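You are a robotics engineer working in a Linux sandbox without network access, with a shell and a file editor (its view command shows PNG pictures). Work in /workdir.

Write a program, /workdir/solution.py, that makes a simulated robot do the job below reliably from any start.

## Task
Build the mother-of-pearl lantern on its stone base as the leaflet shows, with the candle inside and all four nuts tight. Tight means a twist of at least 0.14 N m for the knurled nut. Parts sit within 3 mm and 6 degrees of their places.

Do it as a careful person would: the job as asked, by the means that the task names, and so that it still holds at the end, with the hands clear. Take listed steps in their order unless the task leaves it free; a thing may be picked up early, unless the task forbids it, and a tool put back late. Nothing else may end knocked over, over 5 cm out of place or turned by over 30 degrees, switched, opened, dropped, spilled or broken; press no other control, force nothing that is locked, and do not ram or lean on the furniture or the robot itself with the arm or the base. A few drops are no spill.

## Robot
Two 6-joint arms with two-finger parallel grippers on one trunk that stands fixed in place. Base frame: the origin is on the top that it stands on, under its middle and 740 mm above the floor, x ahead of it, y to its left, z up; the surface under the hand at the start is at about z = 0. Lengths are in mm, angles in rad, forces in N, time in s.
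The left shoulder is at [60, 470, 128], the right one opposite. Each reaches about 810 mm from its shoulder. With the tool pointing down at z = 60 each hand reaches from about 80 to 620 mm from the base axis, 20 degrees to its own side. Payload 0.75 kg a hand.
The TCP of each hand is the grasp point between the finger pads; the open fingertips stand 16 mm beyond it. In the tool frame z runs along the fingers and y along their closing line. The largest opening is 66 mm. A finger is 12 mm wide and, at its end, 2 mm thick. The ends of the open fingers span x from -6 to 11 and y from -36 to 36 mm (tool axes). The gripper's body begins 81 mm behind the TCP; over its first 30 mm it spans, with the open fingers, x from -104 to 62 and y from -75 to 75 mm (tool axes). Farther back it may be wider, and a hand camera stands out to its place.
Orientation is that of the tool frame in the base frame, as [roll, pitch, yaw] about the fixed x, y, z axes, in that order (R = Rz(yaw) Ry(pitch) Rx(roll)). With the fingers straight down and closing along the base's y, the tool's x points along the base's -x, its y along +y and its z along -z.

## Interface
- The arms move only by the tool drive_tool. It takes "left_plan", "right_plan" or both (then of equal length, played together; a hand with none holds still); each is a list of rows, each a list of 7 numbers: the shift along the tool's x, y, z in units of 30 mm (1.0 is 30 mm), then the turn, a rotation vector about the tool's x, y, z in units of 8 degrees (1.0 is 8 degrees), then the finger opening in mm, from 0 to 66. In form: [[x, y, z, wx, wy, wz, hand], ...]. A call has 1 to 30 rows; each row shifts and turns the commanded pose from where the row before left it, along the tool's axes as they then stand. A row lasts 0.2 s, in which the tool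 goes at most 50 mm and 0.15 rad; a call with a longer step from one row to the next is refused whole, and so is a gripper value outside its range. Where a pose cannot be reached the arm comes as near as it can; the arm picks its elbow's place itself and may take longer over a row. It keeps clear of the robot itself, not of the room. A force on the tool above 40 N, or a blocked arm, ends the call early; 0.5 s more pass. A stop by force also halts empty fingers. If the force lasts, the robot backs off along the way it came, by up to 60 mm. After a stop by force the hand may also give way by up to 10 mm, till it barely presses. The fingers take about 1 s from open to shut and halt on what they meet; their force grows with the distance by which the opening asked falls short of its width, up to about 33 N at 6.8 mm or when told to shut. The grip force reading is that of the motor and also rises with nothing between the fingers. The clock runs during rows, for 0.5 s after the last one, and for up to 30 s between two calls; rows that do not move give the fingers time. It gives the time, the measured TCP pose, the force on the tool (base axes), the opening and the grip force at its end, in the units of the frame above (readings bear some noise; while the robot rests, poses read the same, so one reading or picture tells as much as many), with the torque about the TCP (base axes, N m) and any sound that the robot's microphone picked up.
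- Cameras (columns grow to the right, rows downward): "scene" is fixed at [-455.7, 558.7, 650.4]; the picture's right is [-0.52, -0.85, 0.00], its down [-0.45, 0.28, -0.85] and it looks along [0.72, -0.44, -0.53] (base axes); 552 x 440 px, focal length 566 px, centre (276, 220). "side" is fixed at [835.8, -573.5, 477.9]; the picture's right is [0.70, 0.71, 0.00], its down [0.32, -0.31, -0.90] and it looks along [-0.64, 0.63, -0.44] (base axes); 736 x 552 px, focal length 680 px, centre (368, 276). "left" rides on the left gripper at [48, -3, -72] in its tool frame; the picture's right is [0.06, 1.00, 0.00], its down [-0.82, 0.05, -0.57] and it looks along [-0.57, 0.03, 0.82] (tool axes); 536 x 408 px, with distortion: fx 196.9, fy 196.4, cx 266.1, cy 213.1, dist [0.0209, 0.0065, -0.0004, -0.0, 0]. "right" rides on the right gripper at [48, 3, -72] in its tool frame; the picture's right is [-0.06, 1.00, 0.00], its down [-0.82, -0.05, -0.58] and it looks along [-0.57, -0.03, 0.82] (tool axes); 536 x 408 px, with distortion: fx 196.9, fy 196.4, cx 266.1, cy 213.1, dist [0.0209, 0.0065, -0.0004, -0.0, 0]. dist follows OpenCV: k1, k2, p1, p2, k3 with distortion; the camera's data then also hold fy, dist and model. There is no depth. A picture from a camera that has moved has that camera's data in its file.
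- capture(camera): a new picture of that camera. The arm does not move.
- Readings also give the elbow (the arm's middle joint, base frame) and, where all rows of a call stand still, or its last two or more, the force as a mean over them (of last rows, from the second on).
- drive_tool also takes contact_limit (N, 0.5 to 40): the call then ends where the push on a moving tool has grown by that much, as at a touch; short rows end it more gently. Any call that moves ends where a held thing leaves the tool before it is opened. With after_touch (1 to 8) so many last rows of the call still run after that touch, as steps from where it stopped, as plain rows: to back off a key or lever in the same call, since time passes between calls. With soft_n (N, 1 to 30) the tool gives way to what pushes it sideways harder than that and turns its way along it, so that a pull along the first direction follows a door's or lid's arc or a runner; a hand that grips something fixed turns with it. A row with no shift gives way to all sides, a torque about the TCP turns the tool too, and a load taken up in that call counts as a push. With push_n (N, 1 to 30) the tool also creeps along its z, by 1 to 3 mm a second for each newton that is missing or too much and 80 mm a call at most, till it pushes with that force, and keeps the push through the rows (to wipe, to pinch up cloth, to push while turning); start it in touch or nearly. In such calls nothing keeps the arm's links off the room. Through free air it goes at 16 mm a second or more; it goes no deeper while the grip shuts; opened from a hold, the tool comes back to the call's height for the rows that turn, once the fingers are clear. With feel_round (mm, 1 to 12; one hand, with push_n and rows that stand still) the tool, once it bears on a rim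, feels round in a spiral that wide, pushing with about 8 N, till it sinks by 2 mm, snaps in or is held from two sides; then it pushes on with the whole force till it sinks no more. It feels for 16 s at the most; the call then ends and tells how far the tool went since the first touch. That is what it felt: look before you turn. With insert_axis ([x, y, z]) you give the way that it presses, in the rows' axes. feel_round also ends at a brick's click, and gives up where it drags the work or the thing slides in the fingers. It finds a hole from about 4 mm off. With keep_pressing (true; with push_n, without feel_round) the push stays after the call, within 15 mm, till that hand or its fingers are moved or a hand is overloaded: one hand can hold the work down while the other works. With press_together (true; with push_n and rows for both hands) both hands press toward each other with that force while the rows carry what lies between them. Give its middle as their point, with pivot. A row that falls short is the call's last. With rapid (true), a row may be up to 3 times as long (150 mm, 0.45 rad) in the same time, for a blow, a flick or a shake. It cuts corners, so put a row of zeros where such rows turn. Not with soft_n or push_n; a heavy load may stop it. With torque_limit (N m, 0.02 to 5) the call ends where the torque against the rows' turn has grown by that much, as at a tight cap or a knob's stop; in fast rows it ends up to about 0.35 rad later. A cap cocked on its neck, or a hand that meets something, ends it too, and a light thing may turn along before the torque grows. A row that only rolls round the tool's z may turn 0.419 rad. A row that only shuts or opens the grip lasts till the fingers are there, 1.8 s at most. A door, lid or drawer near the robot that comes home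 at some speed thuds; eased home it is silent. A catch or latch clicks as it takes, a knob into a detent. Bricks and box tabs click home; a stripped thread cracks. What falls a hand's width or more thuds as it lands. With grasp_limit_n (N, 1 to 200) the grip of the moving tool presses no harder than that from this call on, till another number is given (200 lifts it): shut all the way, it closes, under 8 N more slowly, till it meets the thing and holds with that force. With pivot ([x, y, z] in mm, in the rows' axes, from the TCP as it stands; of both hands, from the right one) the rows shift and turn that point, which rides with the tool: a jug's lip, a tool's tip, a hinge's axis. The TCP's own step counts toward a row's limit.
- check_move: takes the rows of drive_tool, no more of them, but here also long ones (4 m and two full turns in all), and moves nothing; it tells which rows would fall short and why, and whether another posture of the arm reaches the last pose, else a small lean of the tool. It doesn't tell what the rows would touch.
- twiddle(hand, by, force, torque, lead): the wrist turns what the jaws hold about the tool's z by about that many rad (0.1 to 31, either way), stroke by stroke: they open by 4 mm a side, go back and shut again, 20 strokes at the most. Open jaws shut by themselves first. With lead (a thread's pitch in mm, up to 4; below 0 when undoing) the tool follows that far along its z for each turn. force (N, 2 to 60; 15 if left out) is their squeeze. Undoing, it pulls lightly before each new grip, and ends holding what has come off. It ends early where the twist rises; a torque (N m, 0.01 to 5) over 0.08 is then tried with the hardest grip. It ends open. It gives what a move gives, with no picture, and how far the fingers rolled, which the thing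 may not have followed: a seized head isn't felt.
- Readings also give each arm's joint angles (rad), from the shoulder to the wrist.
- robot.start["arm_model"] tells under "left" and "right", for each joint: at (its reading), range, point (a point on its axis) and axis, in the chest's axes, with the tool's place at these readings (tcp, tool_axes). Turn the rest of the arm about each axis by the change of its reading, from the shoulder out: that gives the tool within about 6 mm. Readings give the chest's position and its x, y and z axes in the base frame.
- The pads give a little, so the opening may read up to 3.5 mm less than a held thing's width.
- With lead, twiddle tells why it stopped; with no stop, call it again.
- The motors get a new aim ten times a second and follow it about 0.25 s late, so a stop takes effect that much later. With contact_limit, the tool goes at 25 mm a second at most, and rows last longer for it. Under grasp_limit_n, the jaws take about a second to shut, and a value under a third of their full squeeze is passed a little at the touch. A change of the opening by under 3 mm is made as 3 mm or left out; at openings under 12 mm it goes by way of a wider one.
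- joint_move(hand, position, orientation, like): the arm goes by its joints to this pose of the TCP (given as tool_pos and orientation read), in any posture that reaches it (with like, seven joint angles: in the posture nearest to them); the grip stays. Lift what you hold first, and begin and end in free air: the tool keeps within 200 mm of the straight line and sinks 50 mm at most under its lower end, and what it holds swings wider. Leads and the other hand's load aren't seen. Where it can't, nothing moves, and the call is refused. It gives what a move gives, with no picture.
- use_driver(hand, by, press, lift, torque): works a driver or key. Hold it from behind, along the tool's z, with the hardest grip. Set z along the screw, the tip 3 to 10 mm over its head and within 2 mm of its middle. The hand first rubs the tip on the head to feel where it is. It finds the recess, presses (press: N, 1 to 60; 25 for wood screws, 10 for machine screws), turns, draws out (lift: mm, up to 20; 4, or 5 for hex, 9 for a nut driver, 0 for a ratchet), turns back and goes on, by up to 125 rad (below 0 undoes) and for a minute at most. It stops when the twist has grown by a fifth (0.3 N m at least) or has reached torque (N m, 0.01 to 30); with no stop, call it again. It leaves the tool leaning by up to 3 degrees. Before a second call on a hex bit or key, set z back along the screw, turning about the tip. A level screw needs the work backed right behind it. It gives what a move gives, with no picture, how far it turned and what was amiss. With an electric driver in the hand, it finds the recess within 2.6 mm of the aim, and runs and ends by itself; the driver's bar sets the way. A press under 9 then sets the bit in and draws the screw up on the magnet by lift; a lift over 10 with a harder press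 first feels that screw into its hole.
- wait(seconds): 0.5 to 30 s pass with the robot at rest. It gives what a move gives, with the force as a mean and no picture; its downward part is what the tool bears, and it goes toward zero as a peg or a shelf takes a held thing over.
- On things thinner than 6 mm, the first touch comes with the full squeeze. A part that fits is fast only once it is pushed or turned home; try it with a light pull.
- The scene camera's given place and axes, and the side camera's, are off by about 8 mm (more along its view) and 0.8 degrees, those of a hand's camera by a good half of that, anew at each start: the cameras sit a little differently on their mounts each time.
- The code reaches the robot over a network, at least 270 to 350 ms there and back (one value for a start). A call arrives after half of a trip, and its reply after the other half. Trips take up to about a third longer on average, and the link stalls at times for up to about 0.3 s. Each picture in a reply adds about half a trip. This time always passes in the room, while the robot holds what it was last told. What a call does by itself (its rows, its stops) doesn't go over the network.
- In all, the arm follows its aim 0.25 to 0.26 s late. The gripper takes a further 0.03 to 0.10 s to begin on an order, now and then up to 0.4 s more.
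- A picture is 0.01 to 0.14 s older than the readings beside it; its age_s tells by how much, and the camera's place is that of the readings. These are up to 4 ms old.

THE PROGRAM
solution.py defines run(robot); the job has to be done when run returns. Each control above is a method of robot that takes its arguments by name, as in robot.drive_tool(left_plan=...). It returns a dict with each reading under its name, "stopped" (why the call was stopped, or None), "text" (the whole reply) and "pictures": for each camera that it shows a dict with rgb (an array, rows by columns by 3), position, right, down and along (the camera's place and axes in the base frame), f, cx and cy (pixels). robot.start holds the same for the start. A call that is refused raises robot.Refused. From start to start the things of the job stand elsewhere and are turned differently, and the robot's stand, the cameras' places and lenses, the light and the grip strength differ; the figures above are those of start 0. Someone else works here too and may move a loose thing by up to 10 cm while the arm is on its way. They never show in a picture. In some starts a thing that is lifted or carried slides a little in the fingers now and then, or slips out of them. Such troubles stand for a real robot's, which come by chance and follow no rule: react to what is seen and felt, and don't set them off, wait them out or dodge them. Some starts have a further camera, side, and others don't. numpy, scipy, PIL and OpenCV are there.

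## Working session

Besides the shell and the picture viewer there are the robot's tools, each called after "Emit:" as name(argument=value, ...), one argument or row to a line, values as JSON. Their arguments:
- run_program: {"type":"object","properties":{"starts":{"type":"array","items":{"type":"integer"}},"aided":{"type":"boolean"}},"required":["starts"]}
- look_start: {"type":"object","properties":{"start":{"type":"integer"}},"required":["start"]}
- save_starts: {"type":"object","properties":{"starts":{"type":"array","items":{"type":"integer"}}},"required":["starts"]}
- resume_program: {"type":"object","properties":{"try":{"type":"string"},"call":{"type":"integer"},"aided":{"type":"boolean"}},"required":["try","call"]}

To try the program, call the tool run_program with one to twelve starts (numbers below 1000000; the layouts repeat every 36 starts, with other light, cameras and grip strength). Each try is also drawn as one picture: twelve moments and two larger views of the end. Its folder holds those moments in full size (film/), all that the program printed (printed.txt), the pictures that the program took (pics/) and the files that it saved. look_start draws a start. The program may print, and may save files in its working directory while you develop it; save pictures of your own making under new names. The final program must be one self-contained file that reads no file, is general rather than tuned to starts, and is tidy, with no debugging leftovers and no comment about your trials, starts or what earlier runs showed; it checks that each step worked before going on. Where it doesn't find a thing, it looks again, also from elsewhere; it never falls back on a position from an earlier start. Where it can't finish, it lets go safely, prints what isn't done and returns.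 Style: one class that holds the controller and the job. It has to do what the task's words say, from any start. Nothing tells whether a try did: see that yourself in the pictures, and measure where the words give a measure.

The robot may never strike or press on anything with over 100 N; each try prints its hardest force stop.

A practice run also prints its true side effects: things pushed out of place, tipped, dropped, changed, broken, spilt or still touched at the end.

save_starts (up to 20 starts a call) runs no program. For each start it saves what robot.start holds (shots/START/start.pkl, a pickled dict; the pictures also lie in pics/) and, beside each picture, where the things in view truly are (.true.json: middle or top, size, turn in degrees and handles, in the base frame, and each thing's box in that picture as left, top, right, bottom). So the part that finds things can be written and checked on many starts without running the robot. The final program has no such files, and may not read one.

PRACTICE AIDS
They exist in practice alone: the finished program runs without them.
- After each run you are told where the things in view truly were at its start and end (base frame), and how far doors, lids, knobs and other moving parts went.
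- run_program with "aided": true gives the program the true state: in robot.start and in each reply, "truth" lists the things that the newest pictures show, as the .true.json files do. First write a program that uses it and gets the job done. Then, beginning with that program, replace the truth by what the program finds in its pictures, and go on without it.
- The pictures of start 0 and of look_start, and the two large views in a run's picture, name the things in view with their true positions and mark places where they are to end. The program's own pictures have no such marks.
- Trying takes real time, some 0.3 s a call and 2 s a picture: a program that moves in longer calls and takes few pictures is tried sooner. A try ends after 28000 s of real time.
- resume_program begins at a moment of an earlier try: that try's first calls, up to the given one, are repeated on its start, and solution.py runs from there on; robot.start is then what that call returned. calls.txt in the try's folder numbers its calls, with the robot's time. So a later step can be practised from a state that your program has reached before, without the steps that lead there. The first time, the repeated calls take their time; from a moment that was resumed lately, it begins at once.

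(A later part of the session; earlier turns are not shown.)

View /workdir/tmp/a.jpg

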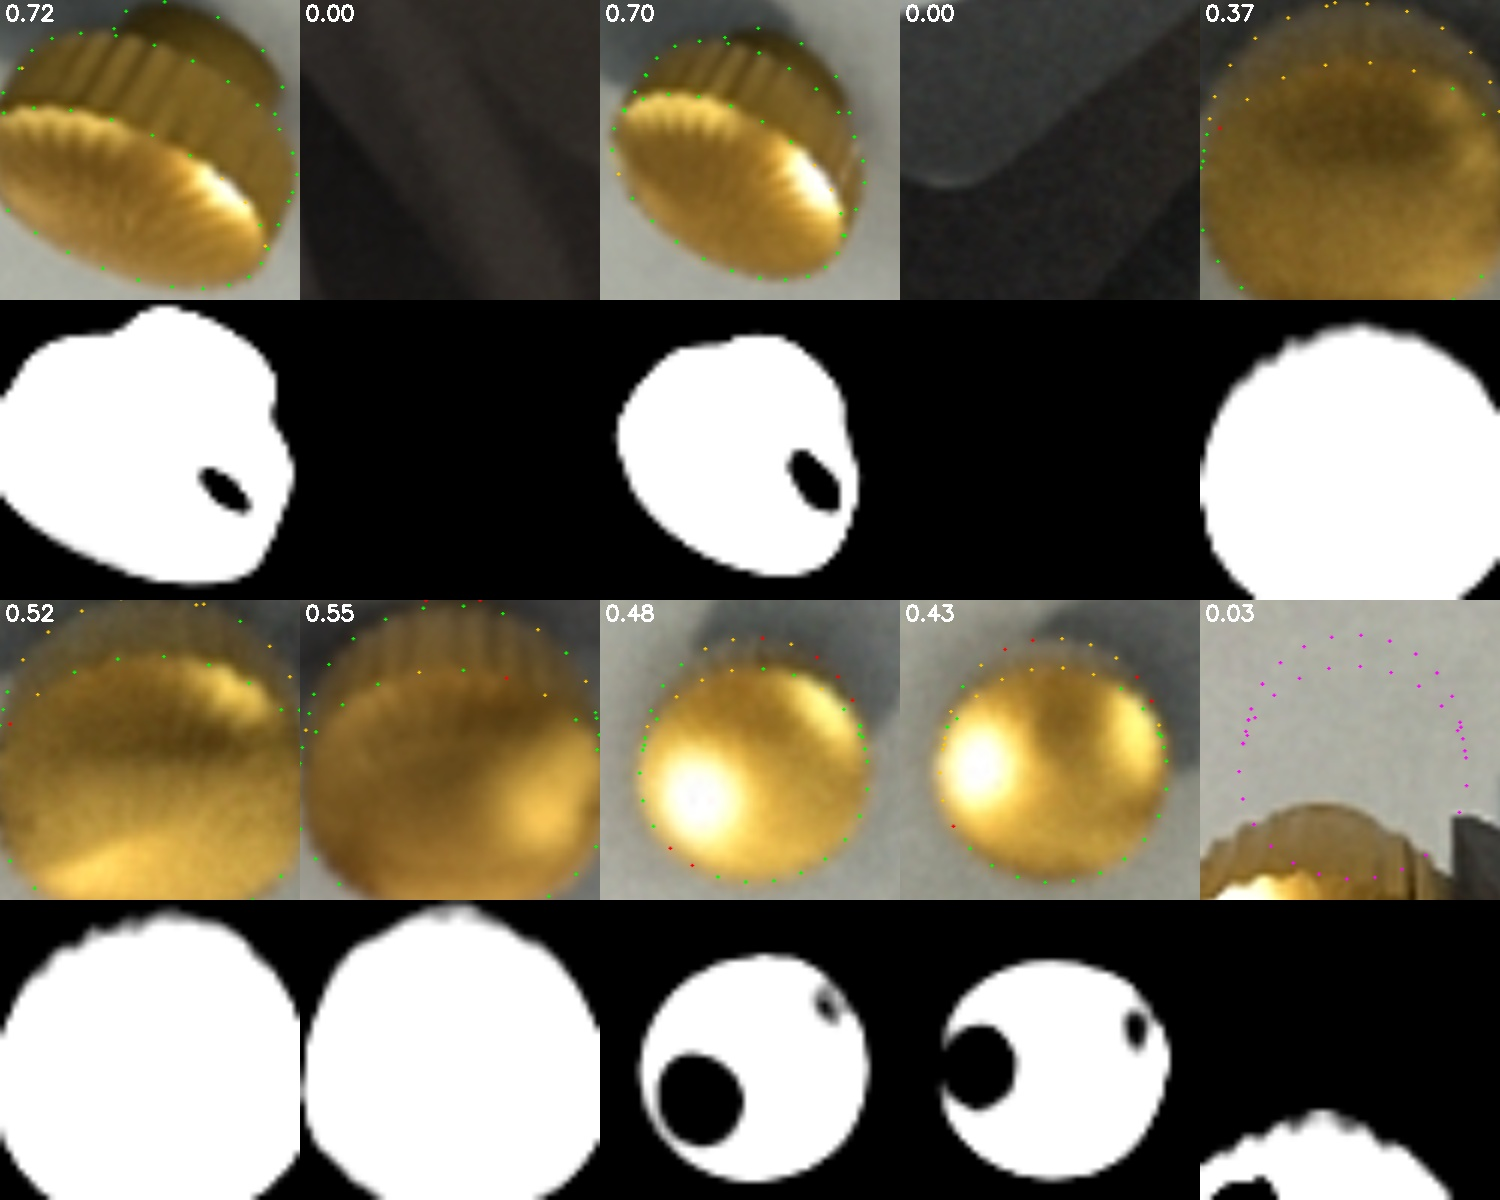

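```bash
cd /workdir; wc -l src/*.py; cat src/a_geometry.py src/b_shapes.py
```

```text
  146 src/a_geometry.py
  280 src/b_shapes.py
  210 src/c_pictures.py
  208 src/d_filter.py
  123 src/e_seeing.py
  175 src/f_motion.py
  140 src/g_planning.py
  200 src/h_handling.py
 1482 total
"""Builds the mother-of-pearl lantern with two soft arms and their hand cameras.

One Kalman filter holds the errors of both arms and the poses of all things.
It is fed by matching the edges of simple solid models in the hand pictures.
Grasps are planned against the same models, and a part that one arm cannot
take all the way is set down for the other. Units are mm, rad, N and s.
"""
import itertools
from types import SimpleNamespace as Record

import cv2
import numpy as np
from numpy.linalg import inv, norm
from scipy.spatial import ConvexHull
from scipy.spatial.transform import Rotation

DEG = np.pi / 180


# ---------------------------------------------------------------- poses

def shift(x=0.0, y=0.0, z=0.0):
    pose = np.eye(4)
    pose[:3, 3] = x, y, z
    return pose


def spin(axis, angle):
    """A turn about the axis x (0), y (1) or z (2)."""
    i, j = (axis + 1) % 3, (axis + 2) % 3
    pose = np.eye(4)
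    pose[i, i] = pose[j, j] = np.cos(angle)
    pose[j, i], pose[i, j] = np.sin(angle), -np.sin(angle)
    return pose


def motion(step):
    """The pose for a shift and a rotation vector."""
    pose = shift(*step[:3])
    pose[:3, :3] = cv2.Rodrigues(np.array(step[3:], float))[0]
    return pose


def step_of(pose):
    return np.r_[pose[:3, 3], Rotation.from_matrix(pose[:3, :3]).as_rotvec()]


def carry(pose, points):
    return np.asarray(points, float) @ pose[:3, :3].T + pose[:3, 3]


def adjoint(pose):
    """Takes a small motion in the pose's own axes to the outer axes."""
    turn = pose[:3, :3]
    return np.block([[turn, np.cross(pose[:3, 3], turn.T).T], [np.zeros((3, 3)), turn]])


def wrap(angle):
    return (angle + np.pi) % (2 * np.pi) - np.pi


# ---------------------------------------------------------------- arms

SHOULDERS = {"left": np.array([60.0, 470.0, 128.0]), "right": np.array([60.0, -470.0, 128.0])}
JOINT_SIGNS = {"left": np.array([-1, 1, 1, -1, 1, -1]), "right": np.ones(6)}
CAMERA_MOUNTS = {"left": motion([47.9, -3.0, -71.1, -0.4908, -0.4618, 1.4584]),
                 "right": motion([47.9, 2.8, -72.1, -0.4692, -0.4986, 1.5752])}
UPPER_ARM, ELBOW_BEND = np.hypot(60, 300), np.arctan2(60, 300)
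FOREARM, HAND = 300.0, 199.8
JOINT_AXES = (2, 1, 1, 2, 1, 2)
LINKS = (shift(), shift(60, 0, 300), shift(z=FOREARM), shift(), shift(), shift(z=HAND))
JOINT_LOW = np.array([-2.9, -1.5, 0.42, -2.0, 0.35, -2.95])
JOINT_HIGH = np.array([2.9, 1.15, 2.85, 2.0, 2.12, 2.95])

# How far a joint's command has to lead it: a constant, a part per kg m of load, and the same two toward its travel.
LEADS = np.array([[0, 0, 2.5, 0], [-4.8, -24.6, 7.8, 13.9], [-4, 0, 8, 0], [0, 0, 3.5, 0], [0, -60, 3.5, 0], [0, 0, 2.5, 0]]) * 1e-3
LEAD_SPREAD = np.diag([3e-3, 4e-3, 2e-3, 3e-3])


def chain(side, joints):
    """The frames of the six joints and, last, of the tool."""
    frames, pose = [], shift(*SHOULDERS[side])
    for axis, angle, link in zip(JOINT_AXES, joints, LINKS):
        frames.append(pose)
        pose = pose @ spin(axis, angle) @ link
    return frames + [pose]


def joints_for(side, tool, least_bend=0.0):
    """Joint angles for a tool pose; out of reach, the elbow comes out with its least bend."""
    wrist = tool[:3, 3] - HAND * tool[:3, 2] - SHOULDERS[side]
    cosine = (wrist @ wrist - UPPER_ARM ** 2 - FOREARM ** 2) / (2 * UPPER_ARM * FOREARM)
    bend = np.arccos(np.clip(cosine, -1, np.cos(least_bend)))
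    waist = np.arctan2(wrist[1], wrist[0])
    shoulder = (np.arctan2(norm(wrist[:2]), wrist[2]) - ELBOW_BEND
                - np.arctan2(FOREARM * np.sin(bend), UPPER_ARM + FOREARM * np.cos(bend)))
    rest = (spin(2, waist) @ spin(1, shoulder + bend + ELBOW_BEND))[:3, :3].T @ tool[:3, :3]
    return np.array([waist, shoulder, bend + ELBOW_BEND, np.arctan2(rest[1, 2], rest[0, 2]),
                     np.arccos(np.clip(rest[2, 2], -1, 1)), np.arctan2(rest[2, 1], -rest[2, 0])])


def joint_twists(frames):
    axes = np.array([frame[:3, axis] for frame, axis in zip(frames, JOINT_AXES)])
    return np.hstack([np.cross([frame[:3, 3] for frame in frames[:6]], axes), axes]).T


def gravity_load(frames):
    """The arm's own weight about each joint, in kg m."""
    elbow, wrist, tool = frames[2][:3, 3], frames[4][:3, 3], frames[6]
    masses = np.array([1.0, 0.6, 0.3, 0.7])
    centres = np.array([elbow, (elbow + wrist) / 2, wrist, tool[:3, 3] - 110 * tool[:3, 2]])
    twists = joint_twists(frames)
    rise = twists[2][:, None] + np.outer(twists[3], centres[:, 1]) - np.outer(twists[4], centres[:, 0])
    beyond = np.arange(4) >= np.array([0, 0, 1, 2, 3, 3])[:, None]
    return -(rise * beyond) @ masses / 1000



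def lead_terms(side, joints, way):
    load = gravity_load(chain(side, joints))
    return np.c_[np.ones(6), load, way, way * abs(load)]


def raised(side, joints, rise, inward=0):
    """Joint angles that lift the tool and draw it in, the more so where the reach ends."""
    change = shift(-inward * np.cos(joints[0]), -inward * np.sin(joints[0]), rise)
    lifted = joints_for(side, change @ chain(side, joints)[6], JOINT_LOW[2] - ELBOW_BEND)
    return np.clip(lifted, JOINT_LOW, JOINT_HIGH) if rise or inward else joints


def stride_between(side, first, second):
    """The length of a move in mm; a turn counts as the way of a point 220 mm from its axis."""
    step = step_of(inv(chain(side, first)[6]) @ chain(side, second)[6])
    return max(norm(step[:3]), 220 * norm(step[3:]), 150 * abs(second - first).max())


def outward_pose(side, reach, azimuth, height, tilt, roll):
    """A tool pose about a shoulder; the angles (degrees) count toward the other arm."""
    mirror = 1 if side == "right" else -1
    return (shift(*SHOULDERS[side][:2]) @ spin(2, mirror * azimuth * DEG) @ shift(reach, 0, height)
            @ spin(1, np.pi - tilt * DEG) @ spin(2, mirror * roll * DEG))


SURVEY = [(440, 62, 280, 0, 0), (250, 100, 270, -10, 45), (330, 50, 270, -10, 0), (330, 50, 270, -10, -45),
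          (450, 30, 270, 15, 0), (400, 0, 270, 0, 45), (330, 0, 270, -10, 45), (180, -30, 270, -10, 0)]
PARKED = (220, -10, 280, -5, 0)

# ---------------------------------------------------------------- shapes

# Each material's range of warmth (log of red over blue), redness (the share of
# it that lies between red and green) and light (log, against the table).
ANY, DARK, EBONY, WOOD, PINE, BRASS, WAX, SHELL, INLAY, PAPER, PRINT, TABLE = range(12)
COLOURS = {
    DARK: ((-0.25, 0.17), (-9.0, 9.0), (-4.0, -0.50)),
    EBONY: ((0.12, 0.90), (0.36, 1.20), (-4.0, -0.42)),
    WOOD: ((0.47, 1.50), (0.41, 0.64), (-1.3, 0.40)),
    PINE: ((0.21, 0.55), (0.22, 0.46), (-0.9, 0.50)),
    BRASS: ((0.48, 4.00), (0.11, 0.37), (-1.5, 0.65)),
    WAX: ((0.22, 1.15), (-0.15, 0.19), (-0.7, 0.80)),
    SHELL: ((-0.14, 0.42), (-9.0, 9.0), (-0.75, 0.85)),
    INLAY: ((0.38, 1.30), (0.39, 0.64), (-1.7, 0.05)),
    PAPER: ((0.00, 0.26), (-9.0, 9.0), (-0.75, 0.40)),
    PRINT: ((-0.10, 1.30), (-9.0, 9.0), (-3.0, -0.70)),
    TABLE: ((-0.40, 0.20), (-9.0, 9.0), (-1.1, 0.50)),
}


def rectangle(length, width, x=0.0, y=0.0):
    return np.array([[-1, -1], [1, -1], [1, 1], [-1, 1]]) * [length / 2, width / 2] + [x, y]


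def circle(radius, x=0.0, y=0.0, count=24):
    angles = np.arange(count) * 2 * np.pi / count
    return radius * np.c_[np.cos(angles), np.sin(angles)] + [x, y]


def level(outline, z):
    return np.c_[outline, np.full(len(outline), z)]


def lines(starts, ends):
    return [("edges", pair) for pair in np.stack([starts, ends], 1).astype(float)]


def loop(outline, z):
    return lines(level(outline, z), np.roll(level(outline, z), -1, 0))


def ring(radius, z, x=0.0, y=0.0):
    count = 24 if radius > 8 else 10
    return loop(circle(radius / np.cos(np.pi / count), x, y, count), z)


def solid(corners, material):
    corners = np.array(corners, float)
    planes = ConvexHull(corners).equations
    planes = planes[np.unique(planes.round(4) + 0.0, axis=0, return_index=True)[1]]
    touching = abs(corners @ planes[:, :3].T + planes[:, 3]) < 1e-3
    rims = [np.linspace(corners[i], corners[j], int(norm(corners[i] - corners[j]) / 5) + 2)
            for i, j in itertools.combinations(range(len(corners)), 2) if (touching[i] & touching[j]).sum() > 1]
    centre = corners.mean(0)
    return [("solids", Record(corners=corners, planes=planes, material=material, centre=centre,
                              radius=norm(corners - centre, axis=1).max(),
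                              rim=np.unique(np.vstack(rims).round(2), axis=0)))]


def prism(outline, bottom, top, material):
    return solid(np.vstack([level(outline, bottom), level(outline, top)]), material)


def block(outline, bottom, top, material):
    """A prism with all its edges."""
    return (prism(outline, bottom, top, material) + loop(outline, bottom) + loop(outline, top)
            + lines(level(outline, bottom), level(outline, top)))


def lathe(profile, material, x=0.0, y=0.0):
    """A convex turned part, from (radius, height) pairs."""
    count = 12 if max(profile)[0] > 5 else 6
    return (solid(np.vstack([level(circle(r, x, y, count), z) for r, z in profile]), material)
            + [("cones", (x, y, *low, *high)) for low, high in zip(profile, profile[1:])])


def shape(pieces, bevel=0.0):
    """A solid model; a bevel leaves it open by so much where the edges of its faces across y show."""
    parts = {key: [value for kind, value in pieces if kind == key] for key in ("edges", "cones", "solids")}
    corners = np.vstack([piece.corners for piece in parts["solids"]])
    centre = (corners.min(0) + corners.max(0)) / 2
    return Record(edges=np.reshape(parts["edges"], (-1, 2, 3)), cones=parts["cones"], solids=parts["solids"], bevel=bevel,
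                  corners=corners, centre=centre, radius=norm(corners - centre, axis=1).max(),
                  rim=np.vstack([piece.rim for piece in parts["solids"]]))


def outline_from(form, eye):
    """The edges of a shape, with the silhouettes of its round parts as seen from eye."""
    edges = [form.edges]
    for x, y, r0, z0, r1, z1 in form.cones:
        ratio = (r0 + (r1 - r0) * (eye[2] - z0) / (z1 - z0)) / (np.hypot(eye[0] - x, eye[1] - y) + 1e-6)
        if abs(ratio) < 1:
            for angle in np.arctan2(eye[1] - y, eye[0] - x) + np.arccos(ratio) * np.array([-1, 1]):
                c, s = np.cos(angle), np.sin(angle)
                edges.append([[[x + r0 * c, y + r0 * s, z0], [x + r1 * c, y + r1 * s, z1]]])
    return np.concatenate(edges)


DECK, ROD_TIP, RODS = 35.8, 153.5, rectangle(88, 88)


def base_shape():
    pieces = prism(rectangle(146, 146), 0, 24, DARK) + block(rectangle(124, 124), 24, DECK, WOOD) + ring(23.75, DECK)
    for x, y in RODS:
        pieces += (loop(rectangle(23.3, 23.3, x, y), DECK) + ring(1.8, ROD_TIP, x, y)
                   + lathe([(2.9, DECK), (2.9, ROD_TIP - 1.4), (1.8, ROD_TIP)], BRASS, x, y))
    return shape(pieces)


def post_shape():
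    side = level([[10.2, -10.2], [10.2, -3.7], [7, -3.7], [7, 3.7], [10.2, 3.7]], 0)
    grooved = np.vstack([carry(spin(2, k * np.pi / 2), side)[:, :2] for k in range(4)])
    square = rectangle(22, 22)
    return shape(prism(rectangle(21.6, 21.6), 0, 104, EBONY) + loop(grooved, 104) + ring(3.6, 104)
                 + [edge for k, edge in enumerate(loop(grooved * 1.06, 0)) if k % 5 in (0, 4)]
                 + lines(level(square, 0), level(square, 104)))


def frame_shape():
    pieces = block(rectangle(120, 120), 0, 10, WOOD) + ring(25.7, 10)
    return shape(pieces + [edge for x, y in RODS for edge in ring(3.55, 10, x, y)])


def leaflet_shape():
    """A board that leans back, on its props, with the two dark drawings of its bottom row."""
    def on_board(outline, depth):
        return carry(spin(1, 30 * DEG), np.c_[np.full(len(outline), depth), outline])

    board, drawings = rectangle(421, 301, 0, 155.5), [rectangle(68, 66.5, -125, 52), circle(31, 26, 52, 6)]
    pieces = solid(np.vstack([on_board(board, 0), level(rectangle(190, 421, 100), 0)]), PAPER)
    for outline in drawings:
        pieces += solid(np.vstack([on_board(outline, -0.3), on_board(outline, 0)]), PRINT)
    for outline in (board, drawings[0]):
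        pieces += lines(on_board(outline, -0.3), np.roll(on_board(outline, -0.3), -1, 0))
    return shape(pieces)


def finger_shape(sign):
    outer, inner = [(7.6, 3.2, 16), (17.8, 23.3, -33)], [(-1.1, -0.3, 16), (-20.7, 5.25, -35)]
    blade = outer + inner + [(-1.5, 3.2, 16), (-13, 23.3, -33), (7.6, -0.3, 16), (19, 5.25, -35)]
    knuckle = [(x, y, z) for y, z, xs in ((5.3, -35, (-21, 22)), (23, -33, (-16, 18)), (28, -43, (-22, 24)),
                                          (28, -57, (-24, 26)), (7, -57, (-27, 30)), (6.5, -45, (-27, 30))) for x in xs]
    outer, inner, blade, knuckle = (np.array(points) * [1, sign, 1] for points in (outer, inner, blade, knuckle))
    return shape(solid(blade, DARK) + solid(knuckle, DARK) + prism(rectangle(44, 22, 0, 18 * sign), -77, -57, DARK)
                 + lines([outer[0], inner[0]], [outer.mean(0), inner[1]]))


SHAPES = {
    "base": base_shape(),
    "leaflet": leaflet_shape(),
    "post rack": shape(block(rectangle(50, 220), 0, 12, PINE)
                       + [peg for y in (-81, -27, 27, 81) for peg in prism(circle(3, 0, y, 4), 12, 38, PINE)]),
    "panel rack": shape(block(rectangle(92, 190), 0, 18, PINE)),
    "pane rack": shape(block(rectangle(92, 190), 0, 18, PINE)),
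    "post": post_shape(),
    "panel": shape(block(rectangle(72, 3.8), 0, 40, INLAY), 0.3),
    "pane": shape(block(rectangle(71.6, 3.4), 0, 58, SHELL), 0.4),
    "frame": frame_shape(),
    "cup": shape(lathe([(23, 0), (23, 20)], BRASS) + ring(23, 0) + ring(23, 20) + ring(19.1, 20)),
    "candle": shape(lathe([(18, 0), (18, 40)], WAX) + ring(18, 0) + ring(18, 40)),
    "cowl": shape(lathe([(24, 0), (24, 10)], WOOD) + lathe([(36, 10), (36, 12), (7, 30)], WOOD) + ring(36, 11)
                  + lathe([(6, 30), (9.2, 37), (7.6, 47.5), (4.7, 51)], EBONY) + ring(4.7, 51)),
    "nut": shape(lathe([(7, 0), (7, 8)], BRASS) + lathe([(10.8, 8), (10.8, 17), (5, 19.5)], BRASS)
                 + ring(7, 0) + ring(10.8, 8) + ring(10.8, 17)),
}
FINISHED = shape(prism(rectangle(122, 122), 0, 165, ANY))
FINGERS = {sign: finger_shape(sign) for sign in (-1, 1)}
PALM = shape(prism(rectangle(62, 150), -130, -76, DARK) + prism(rectangle(20, 20, 52), -110, -69, DARK)
             + prism(rectangle(70, 42, -69), -135, -88, DARK) + lathe([(35, -230), (35, -130)], DARK))
FOREARM_SHAPE = shape(lathe([(42, -FOREARM - 30), (42, 35)], DARK))

# What each rack holds: the kind of part, the pitch and the height of the part's foot.
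RACKS = {"post rack": ("post", 54, 12), "panel rack": ("panel", 46, 5), "pane rack": ("pane", 46, 5)}
RACK_DEPTH = 13.0

# How a thing is searched for: its telling material and the turns (degrees) to begin with; a round thing has one.
QUARTER, HALF = (0, 22, 45, 68), range(0, 180, 20)
LOOKS = {"base": (WOOD, QUARTER), "leaflet": (PRINT, (-12, 0, 12)), "post rack": (PINE, HALF),
         "panel rack": (PINE, HALF), "pane rack": (PINE, HALF), "frame": (WOOD, QUARTER), "cowl": (WOOD, (0,)),
         "candle": (WAX, (0,)), "cup": (BRASS, (0,)), "nut": (BRASS, (0,)),
         "post": (EBONY, QUARTER), "panel": (INLAY, HALF), "pane": (SHELL, HALF)}
RESTS = {kind: [shift()] for kind in SHAPES} | {"frame": [shift(z=14)]}


def rack_slots(kind):
    _, pitch, foot = RACKS[kind]
    return [shift(0, pitch * (k - 1.5), foot) for k in range(4)]



FIXTURES = shape(lathe([(50, 0), (50, 75)], DARK) + lathe([(30, 75), (30, 600)], DARK)
                 + [piece for x, y, _ in SHOULDERS.values()
                    for piece in lathe([(105, 0), (105, 25)], DARK, x, y) + lathe([(75, 25), (75, 130)], DARK, x, y)])


def pack(scene):
    """The solids of (shape, pose) pairs, laid out for quick distances."""
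    pieces = [Record(planes=piece.planes @ inv(pose), corners=carry(pose, piece.corners), rim=carry(pose, piece.rim))
              for form, pose in scene for piece in form.solids]
    planes, corners = [piece.planes for piece in pieces], [piece.corners for piece in pieces]
    return Record(pieces=pieces, planes=np.vstack(planes), corners=np.vstack(corners),
                  first_planes=np.cumsum([0, *map(len, planes)])[:-1], first_corners=np.cumsum([0, *map(len, corners)])[:-1])


FOREARM_PACK = pack([(FOREARM_SHAPE, shift())])


def clearance(mover, pose, world, enough):
    """The gap between a pack in a pose and another pack, or a value of at least `enough`."""
    def heights(planes, place, points):
        planes = planes @ place
        return planes[:, :3] @ points.T + planes[:, 3:]

    def parted(first, place, second):
        lowest = np.minimum.reduceat(heights(first.planes, place, second.corners), second.first_corners, 1)
        return np.maximum.reduceat(lowest, first.first_planes, 0)

    back = inv(pose)
    bounds = np.maximum(parted(mover, back, world), parted(world, pose, mover).T)
    for index in np.argsort(bounds, axis=None):
        i, j = divmod(index, bounds.shape[1])
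        if bounds[i, j] >= enough or enough < -2:
            break
        own, other = mover.pieces[i], world.pieces[j]
        near = min(heights(own.planes, back, other.rim).max(0).min(), heights(other.planes, pose, own.rim).max(0).min())
        enough = min(enough, max(near, bounds[i, j]))
    return enough


# ---------------------------------------------------------------- the parts and their places

def grasps(point, width, tilts, gap=7.0, ahead=2.0, beyond=0.0):
    """Ways to hold a part across its y: a place on the pads (ahead of and beyond the TCP) comes to a point of it."""
    return [Record(tool=shift(*point) @ spin(1, np.pi - tilt * DEG) @ shift(-ahead, 0, -beyond), width=width,
                   opening=min(width + 2 * gap, 66.0), cost=cost) for tilt, cost in tilts.items()]


def turns_about_z(count):
    return [spin(2, k * 2 * np.pi / count) for k in range(count)]


POST_FOOT, POST_TOP = 31.0, 135.0
PLATES = ("panel", "pane")
LEANING = {0: 0.3, 12: 0.0, 24: 0.4, 36: 1.5, -12: 1.0}
AWKWARD = {-24: 3.0, -12: 2.0, 0: 2.0, 12: 2.0, 24: 2.0, 36: 2.5, 48: 3.0}

# In the leaflet's order. Seats are in the base's frame; the gate is the height above a seat at which the part has to
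# find an opening; the guide is the kind of part that forms that opening; a part may slide its last mm (drop) by itself.
PARTS = {
    "cup": Record(grasps=grasps((0, 0, 25), 46, {0: 0, -5: 0.2, 5: 0.2}), likes=turns_about_z(24),
                  seats=[shift(z=30)], gate=5.8, guide=None, drop=0),
    "candle": Record(grasps=grasps((0, 0, 38), 36, {0: 0, -7: 0.2, 7: 0.1}), likes=turns_about_z(24),
                     seats=[shift(z=34)], gate=16, guide="cup", drop=0),
    "post": Record(grasps=grasps((0, 0, 91), 22, LEANING), likes=turns_about_z(4),
                   seats=[shift(x, y, POST_FOOT) for x, y in RODS], gate=ROD_TIP - POST_FOOT, guide=None, drop=0),
    "panel": Record(grasps=grasps((0, 0, 42), 4, {0: 0, -6: 0.1, 12: 0.3, 24: 0.6, 36: 1.5, 48: 2.5}, 8), likes=turns_about_z(2),
                    seats=[turn @ shift(0, 44, DECK) for turn in turns_about_z(4)], gate=POST_TOP - DECK, guide="post", drop=30),
    "pane": Record(grasps=grasps((0, 0, 54), 4, LEANING, 8), likes=turns_about_z(2),
                   seats=[turn @ shift(0, 44, DECK + 40) for turn in turns_about_z(4)], gate=POST_TOP - DECK - 40,
                   guide="post", drop=0),
    "frame": Record(grasps=grasps((0, 42.6, 2.5), 35, {0: 0, 12: 0.3, 24: 1.0}, 7, 3, 15), likes=turns_about_z(4),
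                    seats=[shift(z=POST_TOP)], gate=ROD_TIP - POST_TOP, guide=None, drop=0),
    "nut": Record(grasps=grasps((0, 0, 20), 21.6, {0: 0, 4: 1.5, 8: 3.0}, ahead=0), likes=turns_about_z(24),
                  seats=[shift(x, y, POST_TOP + 10) for x, y in RODS], gate=ROD_TIP - POST_TOP - 10, guide=None, drop=0),
    "cowl": Record(grasps=grasps((0, 0, 34), 18.4, {0: 0, 12: 0.2, 24: 1.0}, 7, 1, 14), likes=turns_about_z(24),
                   seats=[shift(z=POST_TOP)], gate=10, guide="frame", drop=0),
}

# Further grasps, for a part that stands where the usual ones do not get at it.
SPARE_GRASPS = {
    "cup": grasps((0, 0, 13), 46, AWKWARD, beyond=10),
    "candle": grasps((0, 0, 28), 36, AWKWARD, beyond=10),
    "post": grasps((0, 0, 98), 22, AWKWARD),
    "panel": [grasp for x in (-18, 0, 18) for grasp in grasps((x, 0, 32), 4, AWKWARD, 8, beyond=12)],
    "pane": [grasp for x in (-18, 0, 18) for grasp in grasps((x, 0, 48), 4, AWKWARD, 8, beyond=12)],
    "frame": grasps((0, 42.6, 3.5), 35, AWKWARD, 7, 3, 15),
    "nut": grasps((0, 0, 11), 21.6, AWKWARD | {60: 4.0}, beyond=10),
    "cowl": grasps((0, 0, 36), 18.4, AWKWARD, 7, 1, 14),
}
```

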